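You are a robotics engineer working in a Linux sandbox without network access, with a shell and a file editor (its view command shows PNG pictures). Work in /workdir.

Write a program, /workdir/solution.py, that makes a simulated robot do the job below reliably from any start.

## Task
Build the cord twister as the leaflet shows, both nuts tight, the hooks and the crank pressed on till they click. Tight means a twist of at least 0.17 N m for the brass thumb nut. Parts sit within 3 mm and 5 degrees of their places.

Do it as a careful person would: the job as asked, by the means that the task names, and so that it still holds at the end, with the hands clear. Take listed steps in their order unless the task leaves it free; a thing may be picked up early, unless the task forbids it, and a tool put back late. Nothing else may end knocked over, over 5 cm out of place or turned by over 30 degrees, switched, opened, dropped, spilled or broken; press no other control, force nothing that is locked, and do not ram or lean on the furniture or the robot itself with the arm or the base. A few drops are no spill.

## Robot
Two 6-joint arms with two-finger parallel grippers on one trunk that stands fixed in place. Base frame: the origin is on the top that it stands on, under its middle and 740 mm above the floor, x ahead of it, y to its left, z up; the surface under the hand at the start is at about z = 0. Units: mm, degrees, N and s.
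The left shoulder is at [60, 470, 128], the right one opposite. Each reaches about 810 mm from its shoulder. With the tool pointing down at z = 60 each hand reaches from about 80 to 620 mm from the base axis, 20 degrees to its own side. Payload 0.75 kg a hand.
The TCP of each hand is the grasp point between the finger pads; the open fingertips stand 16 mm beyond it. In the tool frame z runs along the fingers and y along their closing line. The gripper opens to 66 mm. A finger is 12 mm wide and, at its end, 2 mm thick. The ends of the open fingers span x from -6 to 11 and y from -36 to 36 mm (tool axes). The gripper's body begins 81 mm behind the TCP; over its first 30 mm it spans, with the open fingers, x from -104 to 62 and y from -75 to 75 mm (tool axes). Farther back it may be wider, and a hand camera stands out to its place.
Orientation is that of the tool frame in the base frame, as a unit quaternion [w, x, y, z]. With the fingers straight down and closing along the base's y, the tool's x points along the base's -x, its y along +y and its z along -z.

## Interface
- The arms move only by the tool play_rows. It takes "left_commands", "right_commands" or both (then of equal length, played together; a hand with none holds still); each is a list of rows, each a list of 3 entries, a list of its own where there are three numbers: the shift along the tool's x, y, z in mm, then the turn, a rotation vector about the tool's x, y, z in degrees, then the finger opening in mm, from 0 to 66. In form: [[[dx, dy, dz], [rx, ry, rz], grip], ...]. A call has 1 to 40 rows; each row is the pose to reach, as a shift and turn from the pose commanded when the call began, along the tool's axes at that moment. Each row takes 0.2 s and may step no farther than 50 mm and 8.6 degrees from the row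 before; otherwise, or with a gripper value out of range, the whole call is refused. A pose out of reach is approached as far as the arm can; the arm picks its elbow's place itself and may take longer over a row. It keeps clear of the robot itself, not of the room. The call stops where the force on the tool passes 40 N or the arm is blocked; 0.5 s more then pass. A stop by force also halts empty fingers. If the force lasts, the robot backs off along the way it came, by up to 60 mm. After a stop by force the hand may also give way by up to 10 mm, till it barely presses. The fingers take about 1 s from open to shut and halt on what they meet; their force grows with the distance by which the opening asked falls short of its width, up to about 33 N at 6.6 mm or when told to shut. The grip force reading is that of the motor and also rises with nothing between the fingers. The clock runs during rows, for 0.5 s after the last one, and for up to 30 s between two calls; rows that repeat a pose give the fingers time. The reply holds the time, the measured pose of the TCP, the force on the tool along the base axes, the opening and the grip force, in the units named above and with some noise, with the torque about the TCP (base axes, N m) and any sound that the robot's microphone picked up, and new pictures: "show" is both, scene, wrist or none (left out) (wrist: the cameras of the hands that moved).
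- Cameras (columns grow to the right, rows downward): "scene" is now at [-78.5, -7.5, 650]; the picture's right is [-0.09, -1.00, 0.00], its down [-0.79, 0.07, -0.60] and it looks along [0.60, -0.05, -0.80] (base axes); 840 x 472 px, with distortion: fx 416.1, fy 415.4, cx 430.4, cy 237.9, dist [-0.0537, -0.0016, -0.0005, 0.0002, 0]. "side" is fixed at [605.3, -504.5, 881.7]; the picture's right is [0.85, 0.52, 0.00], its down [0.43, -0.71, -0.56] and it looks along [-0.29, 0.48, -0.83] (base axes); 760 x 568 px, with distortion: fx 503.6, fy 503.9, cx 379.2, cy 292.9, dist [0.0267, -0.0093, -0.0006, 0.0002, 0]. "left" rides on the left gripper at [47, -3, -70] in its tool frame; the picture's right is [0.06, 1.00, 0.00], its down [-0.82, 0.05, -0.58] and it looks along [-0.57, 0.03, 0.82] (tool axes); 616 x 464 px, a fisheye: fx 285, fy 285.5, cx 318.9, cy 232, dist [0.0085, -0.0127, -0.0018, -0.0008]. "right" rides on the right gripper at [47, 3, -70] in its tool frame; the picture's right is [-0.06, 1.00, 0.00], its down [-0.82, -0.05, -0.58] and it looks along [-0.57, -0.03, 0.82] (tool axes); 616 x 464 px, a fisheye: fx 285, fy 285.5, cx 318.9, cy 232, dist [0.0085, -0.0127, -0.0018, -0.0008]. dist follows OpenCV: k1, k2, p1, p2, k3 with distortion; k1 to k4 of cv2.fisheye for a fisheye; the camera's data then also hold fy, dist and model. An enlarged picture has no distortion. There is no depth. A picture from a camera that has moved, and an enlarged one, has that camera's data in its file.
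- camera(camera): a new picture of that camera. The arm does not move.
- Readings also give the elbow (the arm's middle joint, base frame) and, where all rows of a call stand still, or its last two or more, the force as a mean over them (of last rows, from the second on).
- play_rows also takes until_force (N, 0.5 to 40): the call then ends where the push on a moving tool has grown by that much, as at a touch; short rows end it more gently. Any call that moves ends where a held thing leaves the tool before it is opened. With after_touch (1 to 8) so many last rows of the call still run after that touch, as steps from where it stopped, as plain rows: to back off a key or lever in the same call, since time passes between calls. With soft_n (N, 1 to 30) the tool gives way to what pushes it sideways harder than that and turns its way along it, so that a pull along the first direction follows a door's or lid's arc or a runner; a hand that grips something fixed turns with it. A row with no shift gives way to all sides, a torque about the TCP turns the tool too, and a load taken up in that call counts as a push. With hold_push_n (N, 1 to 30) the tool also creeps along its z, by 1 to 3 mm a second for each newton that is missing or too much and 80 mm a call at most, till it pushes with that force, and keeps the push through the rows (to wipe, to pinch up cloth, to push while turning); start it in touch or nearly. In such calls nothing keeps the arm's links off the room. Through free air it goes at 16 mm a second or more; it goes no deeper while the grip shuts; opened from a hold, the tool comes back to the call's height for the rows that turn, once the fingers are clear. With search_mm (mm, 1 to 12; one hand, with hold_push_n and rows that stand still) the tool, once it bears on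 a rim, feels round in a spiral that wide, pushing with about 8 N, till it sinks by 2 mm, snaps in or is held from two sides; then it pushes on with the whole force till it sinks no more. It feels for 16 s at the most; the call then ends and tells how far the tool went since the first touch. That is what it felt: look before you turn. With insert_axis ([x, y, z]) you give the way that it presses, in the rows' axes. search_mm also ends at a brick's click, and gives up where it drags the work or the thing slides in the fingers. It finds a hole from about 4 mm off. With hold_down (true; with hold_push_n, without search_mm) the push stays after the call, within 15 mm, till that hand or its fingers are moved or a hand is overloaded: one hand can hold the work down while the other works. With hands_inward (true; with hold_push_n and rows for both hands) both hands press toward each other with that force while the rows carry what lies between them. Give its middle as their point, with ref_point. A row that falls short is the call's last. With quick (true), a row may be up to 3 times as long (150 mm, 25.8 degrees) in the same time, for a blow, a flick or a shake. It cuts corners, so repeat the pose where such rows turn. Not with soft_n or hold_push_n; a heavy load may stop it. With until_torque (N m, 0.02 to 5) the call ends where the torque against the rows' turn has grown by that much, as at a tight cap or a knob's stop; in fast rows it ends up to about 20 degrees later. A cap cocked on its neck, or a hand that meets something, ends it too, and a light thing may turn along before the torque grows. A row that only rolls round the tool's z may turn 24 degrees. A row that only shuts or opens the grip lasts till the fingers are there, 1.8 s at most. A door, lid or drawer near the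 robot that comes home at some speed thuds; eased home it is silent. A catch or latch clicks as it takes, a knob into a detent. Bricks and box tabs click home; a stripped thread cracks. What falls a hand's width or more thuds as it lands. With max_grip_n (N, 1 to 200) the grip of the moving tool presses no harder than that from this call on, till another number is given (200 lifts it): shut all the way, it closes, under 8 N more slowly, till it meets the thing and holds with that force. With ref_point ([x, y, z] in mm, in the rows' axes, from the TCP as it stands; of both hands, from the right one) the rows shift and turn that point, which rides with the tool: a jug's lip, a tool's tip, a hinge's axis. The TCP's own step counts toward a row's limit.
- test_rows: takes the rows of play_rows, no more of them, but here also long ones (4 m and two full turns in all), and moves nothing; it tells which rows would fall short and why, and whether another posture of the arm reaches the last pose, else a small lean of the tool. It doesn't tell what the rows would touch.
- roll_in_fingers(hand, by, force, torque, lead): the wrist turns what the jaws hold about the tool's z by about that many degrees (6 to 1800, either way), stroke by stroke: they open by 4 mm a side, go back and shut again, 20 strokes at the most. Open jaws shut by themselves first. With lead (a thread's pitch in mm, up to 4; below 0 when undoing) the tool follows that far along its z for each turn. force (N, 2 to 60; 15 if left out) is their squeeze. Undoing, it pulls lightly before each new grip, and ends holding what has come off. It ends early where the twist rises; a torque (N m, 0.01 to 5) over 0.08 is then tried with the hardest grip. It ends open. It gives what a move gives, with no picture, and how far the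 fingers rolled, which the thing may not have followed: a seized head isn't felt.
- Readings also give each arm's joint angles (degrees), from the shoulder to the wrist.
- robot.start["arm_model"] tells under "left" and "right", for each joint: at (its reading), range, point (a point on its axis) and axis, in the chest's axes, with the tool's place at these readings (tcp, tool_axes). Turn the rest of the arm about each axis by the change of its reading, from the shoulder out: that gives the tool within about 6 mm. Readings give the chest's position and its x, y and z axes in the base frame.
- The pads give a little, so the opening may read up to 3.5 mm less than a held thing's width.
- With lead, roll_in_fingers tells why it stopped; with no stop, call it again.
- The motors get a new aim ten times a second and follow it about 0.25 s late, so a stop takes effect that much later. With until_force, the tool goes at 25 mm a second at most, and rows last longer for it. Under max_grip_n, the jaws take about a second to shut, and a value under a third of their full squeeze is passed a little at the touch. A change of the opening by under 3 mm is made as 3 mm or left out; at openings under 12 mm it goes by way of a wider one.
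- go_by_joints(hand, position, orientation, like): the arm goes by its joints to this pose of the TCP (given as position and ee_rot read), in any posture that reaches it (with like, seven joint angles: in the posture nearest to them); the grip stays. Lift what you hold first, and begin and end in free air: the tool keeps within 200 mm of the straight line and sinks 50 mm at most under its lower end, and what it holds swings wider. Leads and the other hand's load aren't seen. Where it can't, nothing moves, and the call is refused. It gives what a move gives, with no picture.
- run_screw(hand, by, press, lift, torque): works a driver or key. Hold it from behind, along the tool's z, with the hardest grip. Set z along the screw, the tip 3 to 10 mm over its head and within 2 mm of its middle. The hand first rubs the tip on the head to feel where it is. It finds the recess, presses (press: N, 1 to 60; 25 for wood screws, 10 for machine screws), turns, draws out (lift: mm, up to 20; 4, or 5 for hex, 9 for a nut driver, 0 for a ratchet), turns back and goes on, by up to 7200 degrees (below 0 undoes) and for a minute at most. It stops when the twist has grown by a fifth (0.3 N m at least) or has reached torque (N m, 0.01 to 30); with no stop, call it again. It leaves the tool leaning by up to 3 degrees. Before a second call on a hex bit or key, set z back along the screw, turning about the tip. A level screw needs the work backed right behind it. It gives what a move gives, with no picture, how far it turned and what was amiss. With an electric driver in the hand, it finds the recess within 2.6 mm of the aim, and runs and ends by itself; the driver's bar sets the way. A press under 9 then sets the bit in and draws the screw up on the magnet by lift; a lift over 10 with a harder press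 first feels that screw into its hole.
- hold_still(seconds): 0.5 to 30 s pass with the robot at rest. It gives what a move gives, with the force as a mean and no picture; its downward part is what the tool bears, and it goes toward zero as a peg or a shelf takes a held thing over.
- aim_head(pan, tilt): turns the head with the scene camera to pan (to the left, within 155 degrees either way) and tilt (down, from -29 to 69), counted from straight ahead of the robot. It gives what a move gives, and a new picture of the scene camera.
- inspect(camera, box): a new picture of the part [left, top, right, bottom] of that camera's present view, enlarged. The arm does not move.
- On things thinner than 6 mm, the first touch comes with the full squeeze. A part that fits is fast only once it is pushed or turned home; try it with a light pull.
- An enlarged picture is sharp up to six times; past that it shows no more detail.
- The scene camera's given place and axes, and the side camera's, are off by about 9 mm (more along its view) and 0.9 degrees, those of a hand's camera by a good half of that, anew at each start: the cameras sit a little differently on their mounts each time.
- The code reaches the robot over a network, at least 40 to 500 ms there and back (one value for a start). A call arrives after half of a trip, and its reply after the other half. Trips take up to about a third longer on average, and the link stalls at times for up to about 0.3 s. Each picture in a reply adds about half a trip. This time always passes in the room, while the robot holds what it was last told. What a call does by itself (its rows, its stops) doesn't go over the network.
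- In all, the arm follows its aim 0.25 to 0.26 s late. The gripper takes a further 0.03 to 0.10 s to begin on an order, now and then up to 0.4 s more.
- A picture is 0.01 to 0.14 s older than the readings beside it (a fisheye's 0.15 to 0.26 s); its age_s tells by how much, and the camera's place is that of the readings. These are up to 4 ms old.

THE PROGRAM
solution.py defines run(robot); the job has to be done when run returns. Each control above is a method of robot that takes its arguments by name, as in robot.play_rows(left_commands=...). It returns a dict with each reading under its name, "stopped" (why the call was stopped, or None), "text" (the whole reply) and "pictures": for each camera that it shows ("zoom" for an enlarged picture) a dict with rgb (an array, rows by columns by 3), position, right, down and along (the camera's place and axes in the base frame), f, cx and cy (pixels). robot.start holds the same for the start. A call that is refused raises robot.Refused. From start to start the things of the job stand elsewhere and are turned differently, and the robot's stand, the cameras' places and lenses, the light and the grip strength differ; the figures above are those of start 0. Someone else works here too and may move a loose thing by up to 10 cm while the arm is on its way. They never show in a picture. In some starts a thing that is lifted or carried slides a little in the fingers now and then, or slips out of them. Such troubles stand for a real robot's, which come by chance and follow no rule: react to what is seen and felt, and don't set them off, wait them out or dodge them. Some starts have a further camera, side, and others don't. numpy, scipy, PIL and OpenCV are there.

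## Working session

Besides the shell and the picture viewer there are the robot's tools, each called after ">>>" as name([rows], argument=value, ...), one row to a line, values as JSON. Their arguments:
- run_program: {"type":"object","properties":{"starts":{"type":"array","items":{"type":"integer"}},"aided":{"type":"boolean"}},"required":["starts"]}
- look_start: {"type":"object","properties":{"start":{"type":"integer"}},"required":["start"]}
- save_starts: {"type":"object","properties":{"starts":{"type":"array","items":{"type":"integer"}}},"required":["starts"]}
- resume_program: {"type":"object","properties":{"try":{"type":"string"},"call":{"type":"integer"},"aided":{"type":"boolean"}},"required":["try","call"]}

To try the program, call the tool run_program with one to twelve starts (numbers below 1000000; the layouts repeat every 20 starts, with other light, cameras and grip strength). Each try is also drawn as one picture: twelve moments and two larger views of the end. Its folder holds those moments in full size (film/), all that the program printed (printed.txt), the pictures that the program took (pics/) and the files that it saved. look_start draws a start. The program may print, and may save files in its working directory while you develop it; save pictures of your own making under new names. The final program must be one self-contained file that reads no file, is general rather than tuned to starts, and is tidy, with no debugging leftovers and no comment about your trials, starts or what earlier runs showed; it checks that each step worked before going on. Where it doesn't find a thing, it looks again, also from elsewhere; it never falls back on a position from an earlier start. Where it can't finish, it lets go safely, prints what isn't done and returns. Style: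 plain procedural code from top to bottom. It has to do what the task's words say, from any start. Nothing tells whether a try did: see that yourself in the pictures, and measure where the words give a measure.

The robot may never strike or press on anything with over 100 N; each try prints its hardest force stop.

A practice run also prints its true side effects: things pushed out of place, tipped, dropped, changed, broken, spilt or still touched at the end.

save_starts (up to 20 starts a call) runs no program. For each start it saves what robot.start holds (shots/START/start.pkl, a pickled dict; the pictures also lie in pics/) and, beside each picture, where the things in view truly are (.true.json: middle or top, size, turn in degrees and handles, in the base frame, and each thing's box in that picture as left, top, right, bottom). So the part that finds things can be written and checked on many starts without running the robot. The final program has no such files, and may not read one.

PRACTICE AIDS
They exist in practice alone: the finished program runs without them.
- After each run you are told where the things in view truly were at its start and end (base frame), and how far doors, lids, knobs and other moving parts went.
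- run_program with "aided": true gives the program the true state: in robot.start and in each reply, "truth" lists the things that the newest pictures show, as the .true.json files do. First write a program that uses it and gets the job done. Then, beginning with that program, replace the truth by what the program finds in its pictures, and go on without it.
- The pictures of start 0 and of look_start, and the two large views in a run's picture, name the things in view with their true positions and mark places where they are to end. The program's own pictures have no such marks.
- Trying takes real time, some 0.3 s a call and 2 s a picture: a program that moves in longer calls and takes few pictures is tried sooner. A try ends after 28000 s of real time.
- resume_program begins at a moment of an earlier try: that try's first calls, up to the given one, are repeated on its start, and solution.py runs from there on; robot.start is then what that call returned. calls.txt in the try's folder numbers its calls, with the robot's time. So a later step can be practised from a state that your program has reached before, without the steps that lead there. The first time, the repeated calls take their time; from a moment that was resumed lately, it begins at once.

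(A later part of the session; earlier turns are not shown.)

>>> run_program(starts=[0,2,3,4,5,6,7,8,9,10], aided=true)

```text
start 0: the program ran to its end; ended at 265 s after 160 calls; force stops 0; side effects: none; picture: runs/021_start0/film.png
truly, at the start (base frame, mm): cord twister bed middle [339.0, -14.0, 26.0], turned -25.0 degrees; plain white gear middle [384.0, 183.0, 12.0], turned -176.0 degrees; plain white gear middle [309.0, 225.0, 12.0], turned 8.0 degrees; orange hook gear middle [427.0, 367.0, 23.0], turned -110.0 degrees; orange hook gear middle [442.0, 144.0, 20.0], turned -16.0 degrees; orange hook gear middle [413.0, 285.0, 23.0], turned -134.0 degrees; large black gear middle [304.0, 360.0, 23.0], turned 26.0 degrees; cover plate middle [333.0, -371.0, 17.0], turned -5.0 degrees; brass thumb nut middle [410.0, -314.0, 13.0], turned 80.0 degrees; brass thumb nut middle [330.0, -268.0, 13.0], turned -156.0 degrees; red hook middle [306.0, -214.0, 14.0], turned -167.0 degrees; red hook middle [415.0, -196.0, 14.0], turned 34.0 degrees; red hook middle [381.0, -264.0, 14.0], turned 108.0 degrees; black crank middle [229.0, -248.0, 14.0], turned 91.0 degrees; parts board middle [339.0, -302.0, 10.0], turned -95.0 degrees; leaflet middle [617.0, -117.0, 133.0], turned -87.0 degrees
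truly, at the end (base frame, mm): cord twister bed middle [339.0, -14.0, 26.0], turned -25.0 degrees; plain white gear middle [384.0, 183.0, 12.0], turned -176.0 degrees; plain white gear middle [309.0, 225.0, 12.0], turned 8.0 degrees; orange hook gear middle [427.0, 367.0, 23.0], turned -110.0 degrees; orange hook gear middle [442.0, 144.0, 20.0], turned -16.0 degrees; orange hook gear middle [413.0, 285.0, 23.0], turned -134.0 degrees; large black gear middle [304.0, 360.0, 23.0], turned 26.0 degrees; cover plate middle [333.0, -371.0, 17.0], turned -5.0 degrees; brass thumb nut middle [410.0, -314.0, 13.0], turned 80.0 degrees; brass thumb nut middle [330.0, -268.0, 13.0], turned -156.0 degrees; red hook middle [306.0, -214.0, 14.0], turned -167.0 degrees; red hook middle [415.0, -196.0, 14.0], turned 34.0 degrees; red hook middle [381.0, -264.0, 14.0], turned 108.0 degrees; black crank middle [229.0, -248.0, 14.0], turned 91.0 degrees; yellow t-shirt middle [362.0, 591.0, 32.0], its own corners (two of the hem, then the upper outer ends) [[441.0, 596.0, 1.0], [369.0, 587.0, 1.0], [312.0, 689.0, 1.0], [417.0, 514.0, 1.0]], the middle of its top edge [278.0, 614.0, 5.0], 20% lying open; parts board middle [339.0, -302.0, 10.0], turned -95.0 degrees
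True 18 1 5.9 [342.  -16.6 -25.6] t114
STATE s1.pkl at call 79
t198

start 2: the program ran to its end; ended at 270 s after 161 calls; force stops 0; side effects: none; picture: runs/021_start2/film.png
truly, at the start (base frame, mm): cord twister bed middle [275.0, 29.0, 26.0], turned -105.0 degrees; plain white gear middle [433.0, 313.0, 12.0], turned -53.0 degrees; plain white gear middle [266.0, 234.0, 12.0], turned 75.0 degrees; orange hook gear middle [316.0, 326.0, 23.0], turned -140.0 degrees; orange hook gear middle [411.0, 207.0, 23.0], turned -170.0 degrees; orange hook gear middle [375.0, 343.0, 23.0], turned -101.0 degrees; large black gear middle [255.0, 398.0, 23.0], turned 27.0 degrees; cover plate middle [301.0, -343.0, 17.0], turned -2.0 degrees; brass thumb nut middle [297.0, -266.0, 13.0], turned -108.0 degrees; brass thumb nut middle [354.0, -149.0, 11.0], turned -175.0 degrees; red hook middle [459.0, -203.0, 8.0], turned -168.0 degrees; red hook middle [420.0, -272.0, 14.0], turned 7.0 degrees; red hook middle [284.0, -178.0, 14.0], turned 45.0 degrees; black crank middle [179.0, -199.0, 16.0], turned 147.0 degrees; parts board middle [315.0, 325.0, 7.0], turned -90.0 degrees; leaflet middle [579.0, 15.0, 133.0], turned -91.0 degrees
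truly, at the end (base frame, mm): cord twister bed middle [275.0, 29.0, 26.0], turned -105.0 degrees; plain white gear middle [433.0, 313.0, 12.0], turned -53.0 degrees; plain white gear middle [266.0, 234.0, 12.0], turned 75.0 degrees; orange hook gear middle [316.0, 326.0, 23.0], turned -140.0 degrees; orange hook gear middle [411.0, 207.0, 23.0], turned -170.0 degrees; orange hook gear middle [375.0, 343.0, 23.0], turned -101.0 degrees; large black gear middle [255.0, 398.0, 23.0], turned 27.0 degrees; cover plate middle [301.0, -343.0, 17.0], turned -2.0 degrees; brass thumb nut middle [297.0, -266.0, 13.0], turned -108.0 degrees; brass thumb nut middle [354.0, -149.0, 11.0], turned -175.0 degrees; red hook middle [459.0, -203.0, 8.0], turned -168.0 degrees; red hook middle [420.0, -272.0, 14.0], turned 7.0 degrees; red hook middle [284.0, -178.0, 14.0], turned 45.0 degrees; black crank middle [179.0, -199.0, 16.0], turned 147.0 degrees; yellow t-shirt middle [312.0, 641.0, 32.0], its own corners (two of the hem, then the upper outer ends) [[391.0, 645.0, 1.0], [319.0, 637.0, 1.0], [263.0, 739.0, 1.0], [367.0, 564.0, 1.0]], the middle of its top edge [228.0, 664.0, 5.0], 20% lying open; parts board middle [315.0, 325.0, 7.0], turned -90.0 degrees
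True 14 1 3.8 [ 277.6   27.6 -105.1] t115
STATE s1.pkl at call 80
t202

start 3: the program ran to its end; ended at 258 s after 161 calls; force stops 0; side effects: none; picture: runs/021_start3/film.png
truly, at the start (base frame, mm): cord twister bed middle [280.0, 12.0, 26.0], turned -30.0 degrees; plain white gear middle [470.0, 403.0, 6.0], turned -123.0 degrees; plain white gear middle [427.0, 244.0, 12.0], turned -164.0 degrees; orange hook gear middle [347.0, 274.0, 23.0], turned 45.0 degrees; orange hook gear middle [378.0, 178.0, 23.0], turned -148.0 degrees; orange hook gear middle [256.0, 212.0, 23.0], turned -139.0 degrees; large black gear middle [370.0, 367.0, 23.0], turned 70.0 degrees; cover plate middle [315.0, -385.0, 17.0], turned 0.0 degrees; brass thumb nut middle [369.0, -186.0, 10.0], turned -7.0 degrees; brass thumb nut middle [303.0, -284.0, 13.0], turned 130.0 degrees; red hook middle [413.0, -294.0, 14.0], turned -26.0 degrees; red hook middle [271.0, -205.0, 14.0], turned -157.0 degrees; red hook middle [432.0, -203.0, 14.0], turned 105.0 degrees; black crank middle [107.0, -190.0, 8.0], turned -90.0 degrees; parts board middle [316.0, 267.0, 7.0], turned -90.0 degrees; leaflet middle [578.0, -54.0, 133.0], turned -89.0 degrees
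truly, at the end (base frame, mm): cord twister bed middle [280.0, 12.0, 26.0], turned -30.0 degrees; plain white gear middle [470.0, 403.0, 6.0], turned -123.0 degrees; plain white gear middle [427.0, 244.0, 12.0], turned -164.0 degrees; orange hook gear middle [347.0, 274.0, 23.0], turned 45.0 degrees; orange hook gear middle [378.0, 178.0, 23.0], turned -148.0 degrees; orange hook gear middle [256.0, 212.0, 23.0], turned -139.0 degrees; large black gear middle [370.0, 367.0, 23.0], turned 70.0 degrees; cover plate middle [315.0, -385.0, 17.0], turned 0.0 degrees; brass thumb nut middle [369.0, -186.0, 10.0], turned -7.0 degrees; brass thumb nut middle [303.0, -284.0, 13.0], turned 130.0 degrees; red hook middle [413.0, -294.0, 14.0], turned -26.0 degrees; red hook middle [271.0, -205.0, 14.0], turned -157.0 degrees; red hook middle [432.0, -203.0, 14.0], turned 105.0 degrees; black crank middle [107.0, -190.0, 8.0], turned -90.0 degrees; yellow t-shirt middle [312.0, 591.0, 32.0], its own corners (two of the hem, then the upper outer ends) [[391.0, 595.0, 1.0], [319.0, 587.0, 1.0], [262.0, 689.0, 1.0], [367.0, 514.0, 1.0]], the middle of its top edge [228.0, 614.0, 5.0], 20% lying open; parts board middle [315.0, -315.0, 10.0], turned -90.0 degrees
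True 16 1 6.6 [289.9  10.1 -29.7] t112
STATE s1.pkl at call 80
t197

start 4: the program ran to its end; ended at 261 s after 160 calls; force stops 0; side effects: none; picture: runs/021_start4/film.png
truly, at the start (base frame, mm): cord twister bed middle [316.0, 38.0, 26.0], turned 172.0 degrees; plain white gear middle [382.0, 186.0, 12.0], turned -95.0 degrees; plain white gear middle [332.0, 211.0, 12.0], turned -7.0 degrees; orange hook gear middle [345.0, 403.0, 21.0], turned -89.0 degrees; orange hook gear middle [434.0, 187.0, 23.0], turned -164.0 degrees; orange hook gear middle [519.0, 410.0, 17.0], turned 89.0 degrees; large black gear middle [333.0, 287.0, 23.0], turned -31.0 degrees; cover plate middle [365.0, -385.0, 17.0], turned 0.0 degrees; brass thumb nut middle [460.0, -290.0, 13.0], turned -90.0 degrees; brass thumb nut middle [463.0, -181.0, 7.0], turned -155.0 degrees; red hook middle [316.0, -307.0, 14.0], turned 76.0 degrees; red hook middle [417.0, -313.0, 14.0], turned 93.0 degrees; red hook middle [373.0, -288.0, 14.0], turned -61.0 degrees; black crank middle [176.0, -225.0, 8.0], turned -157.0 degrees; parts board middle [365.0, 275.0, 7.0], turned -90.0 degrees; leaflet middle [627.0, 78.0, 133.0], turned -91.0 degrees
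truly, at the end (base frame, mm): cord twister bed middle [316.0, 38.0, 26.0], turned 172.0 degrees; plain white gear middle [382.0, 186.0, 12.0], turned -95.0 degrees; plain white gear middle [332.0, 211.0, 12.0], turned -7.0 degrees; orange hook gear middle [345.0, 403.0, 21.0], turned -89.0 degrees; orange hook gear middle [434.0, 187.0, 23.0], turned -164.0 degrees; orange hook gear middle [519.0, 410.0, 17.0], turned 89.0 degrees; large black gear middle [333.0, 287.0, 23.0], turned -31.0 degrees; cover plate middle [365.0, -385.0, 17.0], turned 0.0 degrees; brass thumb nut middle [460.0, -290.0, 13.0], turned -90.0 degrees; brass thumb nut middle [463.0, -181.0, 7.0], turned -155.0 degrees; red hook middle [316.0, -307.0, 14.0], turned 76.0 degrees; red hook middle [417.0, -313.0, 14.0], turned 93.0 degrees; red hook middle [373.0, -288.0, 14.0], turned -61.0 degrees; black crank middle [176.0, -225.0, 8.0], turned -157.0 degrees; yellow t-shirt middle [362.0, 591.0, 32.0], its own corners (two of the hem, then the upper outer ends) [[441.0, 595.0, 1.0], [369.0, 587.0, 1.0], [313.0, 689.0, 1.0], [417.0, 514.0, 1.0]], the middle of its top edge [278.0, 614.0, 5.0], 20% lying open; parts board middle [365.0, -315.0, 10.0], turned -90.0 degrees
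True 17 1 5.8 [316.5  36.3 171.9] t112
STATE s1.pkl at call 79
t193

start 5: the program ran to its end; ended at 275 s after 160 calls; force stops 0; side effects: none; picture: runs/021_start5/film.png
truly, at the start (base frame, mm): cord twister bed middle [328.0, -32.0, 26.0], turned 42.0 degrees; plain white gear middle [428.0, 287.0, 12.0], turned -32.0 degrees; plain white gear middle [354.0, 148.0, 10.0], turned -59.0 degrees; orange hook gear middle [468.0, 405.0, 21.0], turned -124.0 degrees; orange hook gear middle [420.0, 192.0, 23.0], turned 116.0 degrees; orange hook gear middle [311.0, 272.0, 23.0], turned -89.0 degrees; large black gear middle [380.0, 387.0, 23.0], turned -75.0 degrees; cover plate middle [344.0, -400.0, 17.0], turned -5.0 degrees; brass thumb nut middle [518.0, -311.0, 7.0], turned -156.0 degrees; brass thumb nut middle [342.0, -291.0, 13.0], turned 170.0 degrees; red hook middle [386.0, -301.0, 14.0], turned 114.0 degrees; red hook middle [310.0, -218.0, 14.0], turned 6.0 degrees; red hook middle [435.0, -317.0, 14.0], turned 101.0 degrees; black crank middle [242.0, -305.0, 14.0], turned -4.0 degrees; parts board middle [365.0, 275.0, 7.0], turned -90.0 degrees; parts board middle [350.0, -330.0, 10.0], turned -95.0 degrees
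truly, at the end (base frame, mm): cord twister bed middle [328.0, -32.0, 26.0], turned 42.0 degrees; plain white gear middle [428.0, 287.0, 12.0], turned -32.0 degrees; plain white gear middle [354.0, 148.0, 10.0], turned -59.0 degrees; orange hook gear middle [468.0, 405.0, 21.0], turned -124.0 degrees; orange hook gear middle [420.0, 192.0, 23.0], turned 116.0 degrees; orange hook gear middle [311.0, 272.0, 23.0], turned -89.0 degrees; large black gear middle [380.0, 387.0, 23.0], turned -75.0 degrees; cover plate middle [344.0, -400.0, 17.0], turned -5.0 degrees; brass thumb nut middle [518.0, -311.0, 7.0], turned -156.0 degrees; brass thumb nut middle [342.0, -291.0, 13.0], turned 170.0 degrees; red hook middle [386.0, -301.0, 14.0], turned 114.0 degrees; red hook middle [310.0, -218.0, 14.0], turned 6.0 degrees; red hook middle [435.0, -317.0, 14.0], turned 101.0 degrees; black crank middle [242.0, -305.0, 14.0], turned -4.0 degrees; yellow t-shirt middle [362.0, 591.0, 32.0], its own corners (two of the hem, then the upper outer ends) [[441.0, 595.0, 1.0], [369.0, 587.0, 1.0], [313.0, 689.0, 1.0], [417.0, 514.0, 1.0]], the middle of its top edge [278.0, 614.0, 5.0], 20% lying open; parts board middle [350.0, -330.0, 10.0], turned -95.0 degrees
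True 18 1 6.3 [327.9 -32.   41.5] t115
STATE s1.pkl at call 79
t201

start 6: the program ran to its end; ended at 262 s after 159 calls; force stops 0; side effects: none; picture: runs/021_start6/film.png
truly, at the start (base frame, mm): cord twister bed middle [313.0, 45.0, 26.0], turned -158.0 degrees; plain white gear middle [418.0, 310.0, 12.0], turned 147.0 degrees; plain white gear middle [383.0, 230.0, 12.0], turned -144.0 degrees; orange hook gear middle [304.0, 304.0, 23.0], turned 132.0 degrees; orange hook gear middle [443.0, 230.0, 23.0], turned -92.0 degrees; orange hook gear middle [465.0, 378.0, 23.0], turned 37.0 degrees; large black gear middle [301.0, 410.0, 23.0], turned -63.0 degrees; cover plate middle [352.0, -342.0, 17.0], turned 0.0 degrees; brass thumb nut middle [323.0, -272.0, 13.0], turned 171.0 degrees; brass thumb nut middle [503.0, -221.0, 9.0], turned -95.0 degrees; red hook middle [445.0, -150.0, 8.0], turned 15.0 degrees; red hook middle [433.0, -196.0, 14.0], turned -30.0 degrees; red hook middle [514.0, -291.0, 8.0], turned -46.0 degrees; black crank middle [225.0, -221.0, 16.0], turned -135.0 degrees; parts board middle [360.0, 308.0, 7.0], turned -92.0 degrees; parts board middle [352.0, -272.0, 10.0], turned -90.0 degrees
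truly, at the end (base frame, mm): cord twister bed middle [313.0, 45.0, 26.0], turned -158.0 degrees; plain white gear middle [418.0, 310.0, 12.0], turned 147.0 degrees; plain white gear middle [383.0, 230.0, 12.0], turned -144.0 degrees; orange hook gear middle [304.0, 304.0, 23.0], turned 132.0 degrees; orange hook gear middle [443.0, 230.0, 23.0], turned -92.0 degrees; orange hook gear middle [464.0, 327.0, 23.0], turned 28.0 degrees; large black gear middle [301.0, 410.0, 23.0], turned -63.0 degrees; cover plate middle [352.0, -342.0, 17.0], turned 0.0 degrees; brass thumb nut middle [323.0, -272.0, 13.0], turned 171.0 degrees; brass thumb nut middle [503.0, -221.0, 9.0], turned -95.0 degrees; red hook middle [445.0, -150.0, 8.0], turned 15.0 degrees; red hook middle [433.0, -196.0, 14.0], turned -30.0 degrees; red hook middle [514.0, -291.0, 8.0], turned -46.0 degrees; black crank middle [225.0, -221.0, 16.0], turned -135.0 degrees; yellow t-shirt middle [362.0, 641.0, 32.0], its own corners (two of the hem, then the upper outer ends) [[441.0, 646.0, 1.0], [369.0, 637.0, 1.0], [312.0, 739.0, 1.0], [417.0, 564.0, 1.0]], the middle of its top edge [278.0, 664.0, 5.0], 20% lying open; parts board middle [360.0, 308.0, 7.0], turned -92.0 degrees
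True 16 1 6.2 [ 308.3   43.8 -158.5] t110
STATE s1.pkl at call 78
t193

start 7: the program ran to its end; ended at 260 s after 160 calls; force stops 0; side effects: none; picture: runs/021_start7/film.png
truly, at the start (base frame, mm): cord twister bed middle [290.0, -37.0, 26.0], turned -18.0 degrees; plain white gear middle [400.0, 275.0, 12.0], turned -90.0 degrees; plain white gear middle [265.0, 148.0, 10.0], turned -110.0 degrees; orange hook gear middle [250.0, 386.0, 23.0], turned 152.0 degrees; orange hook gear middle [438.0, 412.0, 20.0], turned 22.0 degrees; orange hook gear middle [257.0, 255.0, 23.0], turned 55.0 degrees; large black gear middle [365.0, 151.0, 22.0], turned -21.0 degrees; cover plate middle [315.0, -385.0, 17.0], turned 0.0 degrees; brass thumb nut middle [410.0, -213.0, 13.0], turned 114.0 degrees; brass thumb nut middle [273.0, -200.0, 13.0], turned -45.0 degrees; red hook middle [339.0, -298.0, 14.0], turned 143.0 degrees; red hook middle [251.0, -248.0, 14.0], turned -172.0 degrees; red hook middle [353.0, -220.0, 14.0], turned 134.0 degrees; black crank middle [214.0, -309.0, 14.0], turned -112.0 degrees; parts board middle [315.0, 275.0, 7.0], turned -90.0 degrees; parts board middle [315.0, -315.0, 10.0], turned -90.0 degrees
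truly, at the end (base frame, mm): cord twister bed middle [290.0, -37.0, 26.0], turned -18.0 degrees; plain white gear middle [400.0, 275.0, 12.0], turned -90.0 degrees; plain white gear middle [265.0, 148.0, 10.0], turned -110.0 degrees; orange hook gear middle [250.0, 386.0, 23.0], turned 152.0 degrees; orange hook gear middle [438.0, 412.0, 20.0], turned 22.0 degrees; orange hook gear middle [257.0, 255.0, 23.0], turned 55.0 degrees; large black gear middle [365.0, 151.0, 22.0], turned -21.0 degrees; cover plate middle [315.0, -385.0, 17.0], turned 0.0 degrees; brass thumb nut middle [410.0, -213.0, 13.0], turned 114.0 degrees; brass thumb nut middle [273.0, -200.0, 13.0], turned -45.0 degrees; red hook middle [339.0, -298.0, 14.0], turned 143.0 degrees; red hook middle [251.0, -248.0, 14.0], turned -172.0 degrees; red hook middle [353.0, -220.0, 14.0], turned 134.0 degrees; black crank middle [214.0, -309.0, 14.0], turned -112.0 degrees; yellow t-shirt middle [312.0, 591.0, 32.0], its own corners (two of the hem, then the upper outer ends) [[391.0, 595.0, 1.0], [319.0, 587.0, 1.0], [263.0, 689.0, 1.0], [367.0, 514.0, 1.0]], the middle of its top edge [228.0, 614.0, 5.0], 20% lying open; parts board middle [315.0, -315.0, 10.0], turned -90.0 degrees
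True 17 1 5.5 [295.2 -32.5 -17. ] t111
STATE s1.pkl at call 78
t193

start 8: the program ran to its end; ended at 274 s after 159 calls; force stops 0; side effects: none; picture: runs/021_start8/film.png
truly, at the start (base frame, mm): cord twister bed middle [264.0, -11.0, 26.0], turned -17.0 degrees; plain white gear middle [418.0, 402.0, 10.0], turned 0.0 degrees; plain white gear middle [382.0, 172.0, 12.0], turned 17.0 degrees; orange hook gear middle [400.0, 350.0, 23.0], turned -90.0 degrees; orange hook gear middle [271.0, 284.0, 23.0], turned 19.0 degrees; orange hook gear middle [378.0, 282.0, 23.0], turned -30.0 degrees; large black gear middle [283.0, 349.0, 23.0], turned 18.0 degrees; cover plate middle [315.0, -385.0, 17.0], turned 0.0 degrees; brass thumb nut middle [430.0, -248.0, 13.0], turned -23.0 degrees; brass thumb nut middle [274.0, -201.0, 13.0], turned 30.0 degrees; red hook middle [300.0, -314.0, 14.0], turned -166.0 degrees; red hook middle [332.0, -194.0, 14.0], turned -31.0 degrees; red hook middle [312.0, -276.0, 14.0], turned 74.0 degrees; black crank middle [54.0, -189.0, 8.0], turned -162.0 degrees; parts board middle [315.0, 275.0, 7.0], turned -90.0 degrees; parts board middle [315.0, -315.0, 10.0], turned -90.0 degrees
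truly, at the end (base frame, mm): cord twister bed middle [264.0, -11.0, 26.0], turned -17.0 degrees; plain white gear middle [418.0, 402.0, 10.0], turned 0.0 degrees; plain white gear middle [382.0, 172.0, 12.0], turned 17.0 degrees; orange hook gear middle [400.0, 350.0, 23.0], turned -90.0 degrees; orange hook gear middle [271.0, 284.0, 23.0], turned 19.0 degrees; orange hook gear middle [378.0, 282.0, 23.0], turned -30.0 degrees; large black gear middle [283.0, 349.0, 23.0], turned 18.0 degrees; cover plate middle [315.0, -385.0, 17.0], turned 0.0 degrees; brass thumb nut middle [430.0, -248.0, 13.0], turned -23.0 degrees; brass thumb nut middle [274.0, -201.0, 13.0], turned 30.0 degrees; red hook middle [300.0, -314.0, 14.0], turned -166.0 degrees; red hook middle [332.0, -194.0, 14.0], turned -31.0 degrees; red hook middle [312.0, -276.0, 14.0], turned 74.0 degrees; black crank middle [54.0, -189.0, 8.0], turned -162.0 degrees; yellow t-shirt middle [312.0, 591.0, 32.0], its own corners (two of the hem, then the upper outer ends) [[391.0, 595.0, 1.0], [319.0, 587.0, 1.0], [263.0, 689.0, 1.0], [367.0, 514.0, 1.0]], the middle of its top edge [228.0, 614.0, 5.0], 20% lying open; parts board middle [315.0, -315.0, 10.0], turned -90.0 degrees
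True 17 1 5.9 [267.  -15.8 -17.7] t115
STATE s1.pkl at call 78
t205

start 9: the program ran to its end; ended at 257 s after 160 calls; force stops 0; side effects: none; picture: runs/021_start9/film.png
truly, at the start (base frame, mm): cord twister bed middle [258.0, -31.0, 26.0], turned 30.0 degrees; plain white gear middle [252.0, 286.0, 12.0], turned 5.0 degrees; plain white gear middle [332.0, 189.0, 12.0], turned 39.0 degrees; orange hook gear middle [258.0, 218.0, 23.0], turned 86.0 degrees; orange hook gear middle [346.0, 273.0, 23.0], turned -164.0 degrees; orange hook gear middle [421.0, 252.0, 23.0], turned 98.0 degrees; large black gear middle [278.0, 355.0, 23.0], turned 23.0 degrees; cover plate middle [315.0, -385.0, 17.0], turned 0.0 degrees; brass thumb nut middle [436.0, -295.0, 13.0], turned -63.0 degrees; brass thumb nut middle [391.0, -277.0, 13.0], turned 29.0 degrees; red hook middle [276.0, -226.0, 14.0], turned -19.0 degrees; red hook middle [268.0, -450.0, 8.0], turned -87.0 degrees; red hook middle [365.0, -181.0, 8.0], turned 171.0 degrees; black crank middle [40.0, -223.0, 8.0], turned -100.0 degrees; parts board middle [307.0, 271.0, 7.0], turned -95.0 degrees; leaflet middle [570.0, -20.0, 133.0], turned -90.0 degrees
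truly, at the end (base frame, mm): cord twister bed middle [258.0, -31.0, 26.0], turned 30.0 degrees; plain white gear middle [252.0, 286.0, 12.0], turned 5.0 degrees; plain white gear middle [332.0, 189.0, 12.0], turned 39.0 degrees; orange hook gear middle [258.0, 218.0, 23.0], turned 86.0 degrees; orange hook gear middle [346.0, 273.0, 23.0], turned -164.0 degrees; orange hook gear middle [421.0, 252.0, 23.0], turned 98.0 degrees; large black gear middle [278.0, 355.0, 23.0], turned 23.0 degrees; cover plate middle [315.0, -385.0, 17.0], turned 0.0 degrees; brass thumb nut middle [436.0, -295.0, 13.0], turned -63.0 degrees; brass thumb nut middle [391.0, -277.0, 13.0], turned 29.0 degrees; red hook middle [276.0, -226.0, 14.0], turned -19.0 degrees; red hook middle [268.0, -450.0, 8.0], turned -87.0 degrees; red hook middle [365.0, -181.0, 8.0], turned 171.0 degrees; black crank middle [40.0, -223.0, 8.0], turned -100.0 degrees; yellow t-shirt middle [312.0, 591.0, 32.0], its own corners (two of the hem, then the upper outer ends) [[391.0, 595.0, 1.0], [319.0, 587.0, 1.0], [263.0, 689.0, 1.0], [367.0, 514.0, 1.0]], the middle of its top edge [228.0, 614.0, 5.0], 20% lying open; parts board middle [315.0, -315.0, 10.0], turned -90.0 degrees
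True 17 1 7.8 [256.8 -31.   30.3] t112
STATE s1.pkl at call 79
t194

start 10: the program ran to its end; ended at 261 s after 161 calls; force stops 0; side effects: none; picture: runs/021_start10/film.png
truly, at the start (base frame, mm): cord twister bed middle [280.0, -13.0, 26.0], turned -36.0 degrees; plain white gear middle [392.0, 403.0, 10.0], turned -167.0 degrees; plain white gear middle [342.0, 227.0, 12.0], turned -179.0 degrees; orange hook gear middle [409.0, 330.0, 23.0], turned 25.0 degrees; orange hook gear middle [287.0, 220.0, 23.0], turned 27.0 degrees; orange hook gear middle [418.0, 213.0, 23.0], turned 12.0 degrees; large black gear middle [267.0, 339.0, 23.0], turned 87.0 degrees; cover plate middle [315.0, -385.0, 17.0], turned 0.0 degrees; brass thumb nut middle [431.0, -182.0, 7.0], turned -156.0 degrees; brass thumb nut middle [263.0, -241.0, 13.0], turned -155.0 degrees; red hook middle [270.0, -280.0, 14.0], turned 139.0 degrees; red hook middle [443.0, -251.0, 14.0], turned 37.0 degrees; red hook middle [375.0, -244.0, 14.0], turned 78.0 degrees; black crank middle [231.0, -297.0, 14.0], turned 157.0 degrees; leaflet middle [570.0, -20.0, 133.0], turned -90.0 degrees; parts board middle [315.0, 275.0, 7.0], turned -90.0 degrees
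truly, at the end (base frame, mm): cord twister bed middle [280.0, -13.0, 26.0], turned -36.0 degrees; plain white gear middle [392.0, 403.0, 10.0], turned -167.0 degrees; plain white gear middle [342.0, 227.0, 12.0], turned -179.0 degrees; orange hook gear middle [409.0, 330.0, 23.0], turned 25.0 degrees; orange hook gear middle [287.0, 220.0, 23.0], turned 27.0 degrees; orange hook gear middle [418.0, 213.0, 23.0], turned 12.0 degrees; large black gear middle [267.0, 339.0, 23.0], turned 87.0 degrees; cover plate middle [315.0, -385.0, 17.0], turned 0.0 degrees; brass thumb nut middle [431.0, -182.0, 7.0], turned -156.0 degrees; brass thumb nut middle [263.0, -241.0, 13.0], turned -155.0 degrees; red hook middle [270.0, -280.0, 14.0], turned 139.0 degrees; red hook middle [443.0, -251.0, 14.0], turned 37.0 degrees; red hook middle [375.0, -244.0, 14.0], turned 78.0 degrees; black crank middle [231.0, -297.0, 14.0], turned 157.0 degrees; yellow t-shirt middle [312.0, 591.0, 32.0], its own corners (two of the hem, then the upper outer ends) [[391.0, 595.0, 1.0], [319.0, 587.0, 1.0], [262.0, 689.0, 1.0], [367.0, 514.0, 1.0]], the middle of its top edge [228.0, 614.0, 5.0], 20% lying open; parts board middle [315.0, -315.0, 10.0], turned -90.0 degrees
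True 16 1 6.2 [284.1 -16.  -35. ] t114
STATE s1.pkl at call 80
t199
```

>>> run_program(starts=[11,12,13,14,15,16,17,18,19], aided=true)

```text
start 11: the program ran to its end; ended at 276 s after 161 calls; force stops 0; side effects: none; picture: runs/022_start11/film.png
truly, at the start (base frame, mm): cord twister bed middle [319.0, 57.0, 26.0], turned 174.0 degrees; plain white gear middle [387.0, 244.0, 10.0], turned 52.0 degrees; plain white gear middle [325.0, 243.0, 10.0], turned -3.0 degrees; orange hook gear middle [342.0, 431.0, 23.0], turned -138.0 degrees; orange hook gear middle [305.0, 339.0, 23.0], turned -36.0 degrees; orange hook gear middle [444.0, 332.0, 23.0], turned 91.0 degrees; large black gear middle [480.0, 511.0, 21.0], turned 178.0 degrees; cover plate middle [365.0, -285.0, 17.0], turned 0.0 degrees; brass thumb nut middle [393.0, -98.0, 13.0], turned 14.0 degrees; brass thumb nut middle [356.0, -207.0, 13.0], turned 59.0 degrees; red hook middle [354.0, -166.0, 14.0], turned -125.0 degrees; red hook middle [344.0, -85.0, 8.0], turned -28.0 degrees; red hook middle [339.0, -133.0, 14.0], turned -56.0 degrees; black crank middle [199.0, -139.0, 8.0], turned 10.0 degrees; parts board middle [365.0, 375.0, 7.0], turned -90.0 degrees; parts board middle [365.0, -215.0, 10.0], turned -90.0 degrees
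truly, at the end (base frame, mm): cord twister bed middle [319.0, 57.0, 26.0], turned 174.0 degrees; plain white gear middle [387.0, 244.0, 10.0], turned 52.0 degrees; plain white gear middle [325.0, 243.0, 10.0], turned -3.0 degrees; orange hook gear middle [342.0, 431.0, 23.0], turned -138.0 degrees; orange hook gear middle [305.0, 339.0, 23.0], turned -36.0 degrees; orange hook gear middle [444.0, 332.0, 23.0], turned 91.0 degrees; large black gear middle [480.0, 511.0, 21.0], turned 178.0 degrees; cover plate middle [365.0, -285.0, 17.0], turned 0.0 degrees; brass thumb nut middle [393.0, -98.0, 13.0], turned 14.0 degrees; brass thumb nut middle [356.0, -207.0, 13.0], turned 59.0 degrees; red hook middle [354.0, -166.0, 14.0], turned -125.0 degrees; red hook middle [344.0, -85.0, 8.0], turned -28.0 degrees; red hook middle [339.0, -133.0, 14.0], turned -56.0 degrees; black crank middle [199.0, -139.0, 8.0], turned 10.0 degrees; parts board middle [365.0, -215.0, 10.0], turned -90.0 degrees; parts board middle [365.0, 375.0, 7.0], turned -90.0 degrees
True 17 1 5.0 [325.3  60.1 174.5] t123
STATE s1.pkl at call 79
t208

start 12: the program ran to its end; ended at 242 s after 161 calls; force stops 0; side effects: none; picture: runs/022_start12/film.png
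truly, at the start (base frame, mm): cord twister bed middle [360.0, 76.0, 26.0], turned 22.0 degrees; plain white gear middle [438.0, 214.0, 12.0], turned -8.0 degrees; plain white gear middle [470.0, 397.0, 12.0], turned 171.0 degrees; orange hook gear middle [369.0, 439.0, 23.0], turned 81.0 degrees; orange hook gear middle [313.0, 219.0, 23.0], turned -156.0 degrees; orange hook gear middle [312.0, 327.0, 23.0], turned 130.0 degrees; large black gear middle [380.0, 362.0, 23.0], turned -79.0 degrees; cover plate middle [349.0, -350.0, 17.0], turned -6.0 degrees; brass thumb nut middle [490.0, -135.0, 7.0], turned -93.0 degrees; brass thumb nut middle [331.0, -226.0, 13.0], turned -81.0 degrees; red hook middle [435.0, -262.0, 14.0], turned -82.0 degrees; red hook middle [387.0, -173.0, 14.0], turned -178.0 degrees; red hook middle [334.0, -183.0, 14.0], turned 27.0 degrees; black crank middle [252.0, -144.0, 12.0], turned 139.0 degrees; parts board middle [365.0, 325.0, 7.0], turned -90.0 degrees; parts board middle [356.0, -280.0, 10.0], turned -96.0 degrees
truly, at the end (base frame, mm): cord twister bed middle [360.0, 76.0, 26.0], turned 22.0 degrees; plain white gear middle [438.0, 214.0, 12.0], turned -8.0 degrees; plain white gear middle [470.0, 397.0, 12.0], turned 171.0 degrees; orange hook gear middle [369.0, 439.0, 23.0], turned 81.0 degrees; orange hook gear middle [313.0, 219.0, 23.0], turned -156.0 degrees; orange hook gear middle [312.0, 327.0, 23.0], turned 130.0 degrees; large black gear middle [380.0, 362.0, 23.0], turned -79.0 degrees; cover plate middle [349.0, -350.0, 17.0], turned -6.0 degrees; brass thumb nut middle [490.0, -135.0, 7.0], turned -93.0 degrees; brass thumb nut middle [331.0, -226.0, 13.0], turned -81.0 degrees; red hook middle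 [435.0, -262.0, 14.0], turned -82.0 degrees; red hook middle [387.0, -173.0, 14.0], turned -178.0 degrees; red hook middle [334.0, -183.0, 14.0], turned 27.0 degrees; black crank middle [252.0, -144.0, 12.0], turned 139.0 degrees; yellow t-shirt middle [362.0, 641.0, 32.0], its own corners (two of the hem, then the upper outer ends) [[441.0, 645.0, 1.0], [369.0, 637.0, 1.0], [313.0, 739.0, 1.0], [417.0, 564.0, 1.0]], the middle of its top edge [278.0, 664.0, 5.0], 20% lying open; parts board middle [365.0, 325.0, 7.0], turned -90.0 degrees
True 17 1 6.2 [358.3  74.6  21.5] t115
STATE s1.pkl at call 80
t187

start 13: the program ran to its end; ended at 246 s after 161 calls; force stops 0; side effects: none; picture: runs/022_start13/film.png
truly, at the start (base frame, mm): cord twister bed middle [319.0, 39.0, 26.0], turned 76.0 degrees; plain white gear middle [438.0, 268.0, 12.0], turned -19.0 degrees; plain white gear middle [304.0, 230.0, 12.0], turned -66.0 degrees; orange hook gear middle [389.0, 362.0, 23.0], turned -13.0 degrees; orange hook gear middle [436.0, 433.0, 23.0], turned -134.0 degrees; orange hook gear middle [371.0, 458.0, 20.0], turned 170.0 degrees; large black gear middle [330.0, 391.0, 23.0], turned -94.0 degrees; cover plate middle [346.0, -348.0, 17.0], turned -3.0 degrees; brass thumb nut middle [478.0, -235.0, 13.0], turned 179.0 degrees; brass thumb nut middle [359.0, -235.0, 13.0], turned 99.0 degrees; red hook middle [403.0, -255.0, 14.0], turned 52.0 degrees; red hook middle [367.0, -190.0, 14.0], turned -131.0 degrees; red hook middle [453.0, -295.0, 14.0], turned -90.0 degrees; black crank middle [215.0, -242.0, 16.0], turned 30.0 degrees; parts board middle [365.0, 325.0, 7.0], turned -90.0 degrees; parts board middle [350.0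, -278.0, 10.0], turned -93.0 degrees
truly, at the end (base frame, mm): cord twister bed middle [319.0, 39.0, 26.0], turned 76.0 degrees; plain white gear middle [438.0, 268.0, 12.0], turned -19.0 degrees; plain white gear middle [304.0, 230.0, 12.0], turned -66.0 degrees; orange hook gear middle [389.0, 362.0, 23.0], turned -13.0 degrees; orange hook gear middle [436.0, 433.0, 23.0], turned -134.0 degrees; orange hook gear middle [371.0, 458.0, 20.0], turned 170.0 degrees; large black gear middle [330.0, 391.0, 23.0], turned -94.0 degrees; cover plate middle [346.0, -348.0, 17.0], turned -3.0 degrees; brass thumb nut middle [478.0, -235.0, 13.0], turned 179.0 degrees; brass thumb nut middle [359.0, -235.0, 13.0], turned 99.0 degrees; red hook middle [403.0, -255.0, 14.0], turned 52.0 degrees; red hook middle [367.0, -190.0, 14.0], turned -131.0 degrees; red hook middle [453.0, -295.0, 14.0], turned -90.0 degrees; black crank middle [215.0, -242.0, 16.0], turned 30.0 degrees; yellow t-shirt middle [362.0, 641.0, 32.0], its own corners (two of the hem, then the upper outer ends) [[441.0, 646.0, 1.0], [369.0, 637.0, 1.0], [312.0, 739.0, 1.0], [417.0, 564.0, 1.0]], the middle of its top edge [278.0, 664.0, 5.0], 20% lying open; parts board middle [365.0, 325.0, 7.0], turned -90.0 degrees
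True 17 1 3.5 [320.9  34.3  75.5] t116
STATE s1.pkl at call 80
t191

start 14: the program ran to its end; ended at 250 s after 161 calls; force stops 0; side effects: none; picture: runs/022_start14/film.png
truly, at the start (base frame, mm): cord twister bed middle [278.0, 53.0, 26.0], turned -4.0 degrees; plain white gear middle [265.0, 235.0, 12.0], turned -69.0 degrees; plain white gear middle [374.0, 213.0, 12.0], turned -124.0 degrees; orange hook gear middle [342.0, 352.0, 23.0], turned 140.0 degrees; orange hook gear middle [421.0, 382.0, 23.0], turned 136.0 degrees; orange hook gear middle [299.0, 145.0, 21.0], turned 176.0 degrees; large black gear middle [257.0, 320.0, 23.0], turned 86.0 degrees; cover plate middle [315.0, -385.0, 17.0], turned 0.0 degrees; brass thumb nut middle [378.0, -185.0, 9.0], turned -113.0 degrees; brass thumb nut middle [372.0, -284.0, 13.0], turned -84.0 degrees; red hook middle [315.0, -318.0, 14.0], turned 109.0 degrees; red hook middle [434.0, -190.0, 8.0], turned 34.0 degrees; red hook middle [292.0, -218.0, 14.0], turned 50.0 degrees; black crank middle [241.0, -307.0, 14.0], turned -106.0 degrees; leaflet middle [576.0, -12.0, 133.0], turned -90.0 degrees; parts board middle [315.0, 275.0, 7.0], turned -90.0 degrees
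truly, at the end (base frame, mm): cord twister bed middle [278.0, 53.0, 26.0], turned -4.0 degrees; plain white gear middle [265.0, 235.0, 12.0], turned -69.0 degrees; plain white gear middle [374.0, 213.0, 12.0], turned -124.0 degrees; orange hook gear middle [342.0, 352.0, 23.0], turned 140.0 degrees; orange hook gear middle [421.0, 382.0, 23.0], turned 136.0 degrees; orange hook gear middle [299.0, 145.0, 21.0], turned 176.0 degrees; large black gear middle [257.0, 320.0, 23.0], turned 86.0 degrees; cover plate middle [315.0, -385.0, 17.0], turned 0.0 degrees; brass thumb nut middle [378.0, -185.0, 9.0], turned -113.0 degrees; brass thumb nut middle [372.0, -284.0, 13.0], turned -84.0 degrees; red hook middle [315.0, -318.0, 14.0], turned 109.0 degrees; red hook middle [434.0, -190.0, 8.0], turned 34.0 degrees; red hook middle [292.0, -218.0, 14.0], turned 50.0 degrees; black crank middle [241.0, -307.0, 14.0], turned -106.0 degrees; yellow t-shirt middle [312.0, 591.0, 32.0], its own corners (two of the hem, then the upper outer ends) [[391.0, 595.0, 1.0], [319.0, 587.0, 1.0], [262.0, 689.0, 1.0], [367.0, 514.0, 1.0]], the middle of its top edge [228.0, 614.0, 5.0], 20% lying open; parts board middle [315.0, -315.0, 10.0], turned -90.0 degrees
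True 17 1 5.3 [278.2  52.   -3.8] t123
STATE s1.pkl at call 80
t200

start 15: the program ran to its end; ended at 273 s after 160 calls; force stops 0; side effects: none; picture: runs/022_start15/film.png
truly, at the start (base frame, mm): cord twister bed middle [348.0, 8.0, 26.0], turned 154.0 degrees; plain white gear middle [454.0, 266.0, 12.0], turned -107.0 degrees; plain white gear middle [343.0, 198.0, 12.0], turned 95.0 degrees; orange hook gear middle [456.0, 449.0, 21.0], turned 171.0 degrees; orange hook gear middle [426.0, 185.0, 21.0], turned 84.0 degrees; orange hook gear middle [428.0, 364.0, 23.0], turned -70.0 degrees; large black gear middle [332.0, 411.0, 23.0], turned 67.0 degrees; cover plate middle [322.0, -341.0, 17.0], turned -13.0 degrees; brass thumb nut middle [518.0, -286.0, 7.0], turned -140.0 degrees; brass thumb nut middle [318.0, -217.0, 13.0], turned -93.0 degrees; red hook middle [323.0, -260.0, 14.0], turned 82.0 degrees; red hook middle [318.0, -144.0, 8.0], turned -21.0 degrees; red hook middle [395.0, -174.0, 14.0], turned 44.0 degrees; black crank middle [262.0, -219.0, 14.0], turned 110.0 degrees; parts board middle [355.0, 313.0, 7.0], turned -88.0 degrees; parts board middle [338.0, -273.0, 10.0], turned -103.0 degrees
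truly, at the end (base frame, mm): cord twister bed middle [348.0, 8.0, 26.0], turned 154.0 degrees; plain white gear middle [454.0, 266.0, 12.0], turned -107.0 degrees; plain white gear middle [343.0, 198.0, 12.0], turned 95.0 degrees; orange hook gear middle [456.0, 449.0, 21.0], turned 171.0 degrees; orange hook gear middle [426.0, 185.0, 21.0], turned 84.0 degrees; orange hook gear middle [428.0, 364.0, 23.0], turned -70.0 degrees; large black gear middle [332.0, 411.0, 23.0], turned 67.0 degrees; cover plate middle [322.0, -341.0, 17.0], turned -13.0 degrees; brass thumb nut middle [518.0, -286.0, 7.0], turned -140.0 degrees; brass thumb nut middle [318.0, -217.0, 13.0], turned -93.0 degrees; red hook middle [323.0, -260.0, 14.0], turned 82.0 degrees; red hook middle [318.0, -144.0, 8.0], turned -21.0 degrees; red hook middle [395.0, -174.0, 14.0], turned 44.0 degrees; black crank middle [262.0, -219.0, 14.0], turned 110.0 degrees; yellow t-shirt middle [362.0, 641.0, 32.0], its own corners (two of the hem, then the upper outer ends) [[441.0, 646.0, 1.0], [369.0, 637.0, 1.0], [312.0, 739.0, 1.0], [417.0, 564.0, 1.0]], the middle of its top edge [278.0, 664.0, 5.0], 20% lying open; parts board middle [355.0, 313.0, 7.0], turned -88.0 degrees
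True 17 1 5.8 [352.3   6.4 154.6] t123
STATE s1.pkl at call 79
t207

start 16: the program ran to its end; ended at 262 s after 160 calls; force stops 0; side effects: none; picture: runs/022_start16/film.png
truly, at the start (base frame, mm): cord twister bed middle [309.0, 32.0, 26.0], turned -1.0 degrees; plain white gear middle [359.0, 351.0, 12.0], turned -169.0 degrees; plain white gear middle [408.0, 503.0, 10.0], turned -83.0 degrees; orange hook gear middle [250.0, 353.0, 23.0], turned -23.0 degrees; orange hook gear middle [377.0, 271.0, 23.0], turned -163.0 degrees; orange hook gear middle [435.0, 242.0, 20.0], turned -179.0 degrees; large black gear middle [309.0, 244.0, 21.0], turned 38.0 degrees; cover plate middle [282.0, -298.0, 17.0], turned -1.0 degrees; brass thumb nut middle [275.0, -181.0, 13.0], turned -161.0 degrees; brass thumb nut middle [363.0, -211.0, 13.0], turned -27.0 degrees; red hook middle [484.0, -171.0, 8.0], turned -79.0 degrees; red hook middle [388.0, -123.0, 14.0], turned -116.0 degrees; red hook middle [402.0, -198.0, 14.0], turned 101.0 degrees; black crank middle [165.0, -108.0, 16.0], turned -147.0 degrees; parts board middle [315.0, 375.0, 7.0], turned -90.0 degrees; parts board middle [283.0, -228.0, 10.0], turned -91.0 degrees
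truly, at the end (base frame, mm): cord twister bed middle [309.0, 32.0, 26.0], turned -1.0 degrees; plain white gear middle [359.0, 351.0, 12.0], turned -169.0 degrees; plain white gear middle [408.0, 503.0, 10.0], turned -83.0 degrees; orange hook gear middle [250.0, 353.0, 23.0], turned -23.0 degrees; orange hook gear middle [377.0, 271.0, 23.0], turned -163.0 degrees; orange hook gear middle [435.0, 242.0, 20.0], turned -179.0 degrees; large black gear middle [309.0, 244.0, 21.0], turned 38.0 degrees; cover plate middle [282.0, -298.0, 17.0], turned -1.0 degrees; brass thumb nut middle [275.0, -181.0, 13.0], turned -161.0 degrees; brass thumb nut middle [363.0, -211.0, 13.0], turned -27.0 degrees; red hook middle [484.0, -171.0, 8.0], turned -79.0 degrees; red hook middle [388.0, -123.0, 14.0], turned -116.0 degrees; red hook middle [402.0, -198.0, 14.0], turned 101.0 degrees; black crank middle [165.0, -108.0, 16.0], turned -147.0 degrees; parts board middle [283.0, -228.0, 10.0], turned -91.0 degrees; parts board middle [315.0, 375.0, 7.0], turned -90.0 degrees
True 17 1 5.5 [307.6  32.7  -2.1] t123
STATE s1.pkl at call 79
t204

start 17: the program ran to its end; ended at 253 s after 159 calls; force stops 0; side effects: none; picture: runs/022_start17/film.png
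truly, at the start (base frame, mm): cord twister bed middle [278.0, -39.0, 26.0], turned 17.0 degrees; plain white gear middle [414.0, 146.0, 10.0], turned -156.0 degrees; plain white gear middle [310.0, 147.0, 10.0], turned 5.0 degrees; orange hook gear middle [349.0, 330.0, 23.0], turned 132.0 degrees; orange hook gear middle [400.0, 200.0, 23.0], turned -90.0 degrees; orange hook gear middle [267.0, 297.0, 23.0], turned 11.0 degrees; large black gear middle [277.0, 389.0, 23.0], turned 52.0 degrees; cover plate middle [312.0, -422.0, 17.0], turned -2.0 degrees; brass thumb nut middle [299.0, -310.0, 13.0], turned -83.0 degrees; brass thumb nut middle [377.0, -316.0, 13.0], turned -91.0 degrees; red hook middle [461.0, -276.0, 11.0], turned -125.0 degrees; red hook middle [261.0, -342.0, 14.0], turned -9.0 degrees; red hook middle [299.0, -354.0, 14.0], turned -114.0 degrees; black crank middle [159.0, -289.0, 13.0], turned 43.0 degrees; parts board middle [315.0, 275.0, 7.0], turned -90.0 degrees; parts board middle [314.0, -352.0, 10.0], turned -92.0 degrees
truly, at the end (base frame, mm): cord twister bed middle [278.0, -39.0, 26.0], turned 17.0 degrees; plain white gear middle [414.0, 146.0, 10.0], turned -156.0 degrees; plain white gear middle [310.0, 147.0, 10.0], turned 5.0 degrees; orange hook gear middle [349.0, 330.0, 23.0], turned 132.0 degrees; orange hook gear middle [400.0, 200.0, 23.0], turned -90.0 degrees; orange hook gear middle [267.0, 297.0, 23.0], turned 11.0 degrees; large black gear middle [277.0, 389.0, 23.0], turned 52.0 degrees; cover plate middle [312.0, -422.0, 17.0], turned -2.0 degrees; brass thumb nut middle [299.0, -310.0, 13.0], turned -83.0 degrees; brass thumb nut middle [377.0, -316.0, 13.0], turned -91.0 degrees; red hook middle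 [461.0, -276.0, 11.0], turned -125.0 degrees; red hook middle [261.0, -342.0, 14.0], turned -9.0 degrees; red hook middle [299.0, -354.0, 14.0], turned -114.0 degrees; black crank middle [159.0, -289.0, 13.0], turned 43.0 degrees; yellow t-shirt middle [312.0, 591.0, 32.0], its own corners (two of the hem, then the upper outer ends) [[391.0, 595.0, 1.0], [319.0, 587.0, 1.0], [263.0, 689.0, 1.0], [367.0, 514.0, 1.0]], the middle of its top edge [228.0, 614.0, 5.0], 20% lying open; parts board middle [314.0, -352.0, 10.0], turned -92.0 degrees
True 17 1 7.4 [278.6 -39.   16.8] t123
STATE s1.pkl at call 79
t203

start 18: the program ran to its end; ended at 265 s after 162 calls; force stops 0; side effects: none; picture: runs/022_start18/film.png
truly, at the start (base frame, mm): cord twister bed middle [262.0, 29.0, 26.0], turned 11.0 degrees; plain white gear middle [332.0, 192.0, 12.0], turned -23.0 degrees; plain white gear middle [381.0, 343.0, 12.0], turned -82.0 degrees; orange hook gear middle [400.0, 415.0, 22.0], turned 67.0 degrees; orange hook gear middle [272.0, 163.0, 23.0], turned -116.0 degrees; orange hook gear middle [267.0, 238.0, 23.0], turned 74.0 degrees; large black gear middle [305.0, 358.0, 23.0], turned -87.0 degrees; cover plate middle [314.0, -398.0, 17.0], turned -1.0 degrees; brass thumb nut middle [267.0, -181.0, 7.0], turned 176.0 degrees; brass thumb nut middle [255.0, -264.0, 13.0], turned 52.0 degrees; red hook middle [337.0, -302.0, 14.0], turned 56.0 degrees; red hook middle [313.0, -226.0, 14.0], turned -39.0 degrees; red hook middle [465.0, -354.0, 8.0], turned 176.0 degrees; black crank middle [181.0, -250.0, 16.0], turned 178.0 degrees; parts board middle [309.0, 283.0, 7.0], turned -87.0 degrees; leaflet middle [570.0, -20.0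, 133.0], turned -90.0 degrees
truly, at the end (base frame, mm): cord twister bed middle [262.0, 29.0, 26.0], turned 11.0 degrees; plain white gear middle [332.0, 192.0, 12.0], turned -23.0 degrees; plain white gear middle [381.0, 343.0, 12.0], turned -82.0 degrees; orange hook gear middle [400.0, 415.0, 22.0], turned 67.0 degrees; orange hook gear middle [272.0, 163.0, 23.0], turned -116.0 degrees; orange hook gear middle [267.0, 238.0, 23.0], turned 74.0 degrees; large black gear middle [305.0, 358.0, 23.0], turned -87.0 degrees; cover plate middle [314.0, -398.0, 17.0], turned -1.0 degrees; brass thumb nut middle [267.0, -181.0, 7.0], turned 176.0 degrees; brass thumb nut middle [255.0, -264.0, 13.0], turned 52.0 degrees; red hook middle [337.0, -302.0, 14.0], turned 56.0 degrees; red hook middle [313.0, -226.0, 14.0], turned -39.0 degrees; red hook middle [465.0, -354.0, 8.0], turned 176.0 degrees; black crank middle [181.0, -250.0, 16.0], turned 178.0 degrees; yellow t-shirt middle [312.0, 591.0, 32.0], its own corners (two of the hem, then the upper outer ends) [[391.0, 595.0, 1.0], [319.0, 587.0, 1.0], [262.0, 689.0, 1.0], [367.0, 514.0, 1.0]], the middle of its top edge [228.0, 614.0, 5.0], 20% lying open; parts board middle [315.0, -328.0, 10.0], turned -91.0 degrees
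False 9 1 6.2 [259.7  28.4  11.5] t121
STATE s1.pkl at call 81
t205

start 19: the program ran to its end; ended at 307 s after 160 calls; force stops 0; side effects: none; picture: runs/022_start19/film.png
truly, at the start (base frame, mm): cord twister bed middle [317.0, 0.0, 26.0], turned 165.0 degrees; plain white gear middle [300.0, 405.0, 12.0], turned -58.0 degrees; plain white gear middle [317.0, 296.0, 12.0], turned 130.0 degrees; orange hook gear middle [467.0, 458.0, 23.0], turned -143.0 degrees; orange hook gear middle [471.0, 332.0, 23.0], turned -141.0 degrees; orange hook gear middle [381.0, 210.0, 20.0], turned -67.0 degrees; large black gear middle [377.0, 459.0, 23.0], turned 170.0 degrees; cover plate middle [367.0, -341.0, 17.0], turned 1.0 degrees; brass thumb nut middle [429.0, -133.0, 7.0], turned -36.0 degrees; brass thumb nut middle [515.0, -247.0, 9.0], turned 77.0 degrees; red hook middle [355.0, -262.0, 14.0], turned -62.0 degrees; red hook middle [476.0, -96.0, 8.0], turned 85.0 degrees; red hook middle [365.0, -139.0, 10.0], turned 177.0 degrees; black crank middle [260.0, -216.0, 14.0], turned 29.0 degrees; parts board middle [360.0, 346.0, 7.0], turned -93.0 degrees; yellow t-shirt middle [362.0, 641.0, 32.0], its own corners (two of the hem, then the upper outer ends) [[441.0, 646.0, 1.0], [369.0, 637.0, 1.0], [312.0, 739.0, 1.0], [417.0, 564.0, 1.0]], the middle of its top edge [278.0, 664.0, 5.0], 20% lying open
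truly, at the end (base frame, mm): cord twister bed middle [317.0, 0.0, 26.0], turned 165.0 degrees; plain white gear middle [300.0, 405.0, 12.0], turned -58.0 degrees; plain white gear middle [317.0, 296.0, 12.0], turned 130.0 degrees; orange hook gear middle [467.0, 458.0, 23.0], turned -143.0 degrees; orange hook gear middle [471.0, 332.0, 23.0], turned -141.0 degrees; orange hook gear middle [381.0, 210.0, 20.0], turned -67.0 degrees; large black gear middle [377.0, 459.0, 23.0], turned 170.0 degrees; cover plate middle [367.0, -341.0, 17.0], turned 1.0 degrees; brass thumb nut middle [429.0, -133.0, 7.0], turned -36.0 degrees; brass thumb nut middle [515.0, -247.0, 9.0], turned 77.0 degrees; red hook middle [355.0, -262.0, 14.0], turned -62.0 degrees; red hook middle [476.0, -96.0, 8.0], turned 85.0 degrees; red hook middle [365.0, -139.0, 10.0], turned 177.0 degrees; black crank middle [260.0, -216.0, 14.0], turned 29.0 degrees; parts board middle [360.0, 346.0, 7.0], turned -93.0 degrees; yellow t-shirt middle [362.0, 641.0, 32.0], its own corners (two of the hem, then the upper outer ends) [[441.0, 646.0, 1.0], [369.0, 637.0, 1.0], [312.0, 739.0, 1.0], [417.0, 564.0, 1.0]], the middle of its top edge [278.0, 664.0, 5.0], 20% lying open
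True 18 1 4.9 [322.8  -2.6 164.4] t131
STATE s1.pkl at call 79
t223
```

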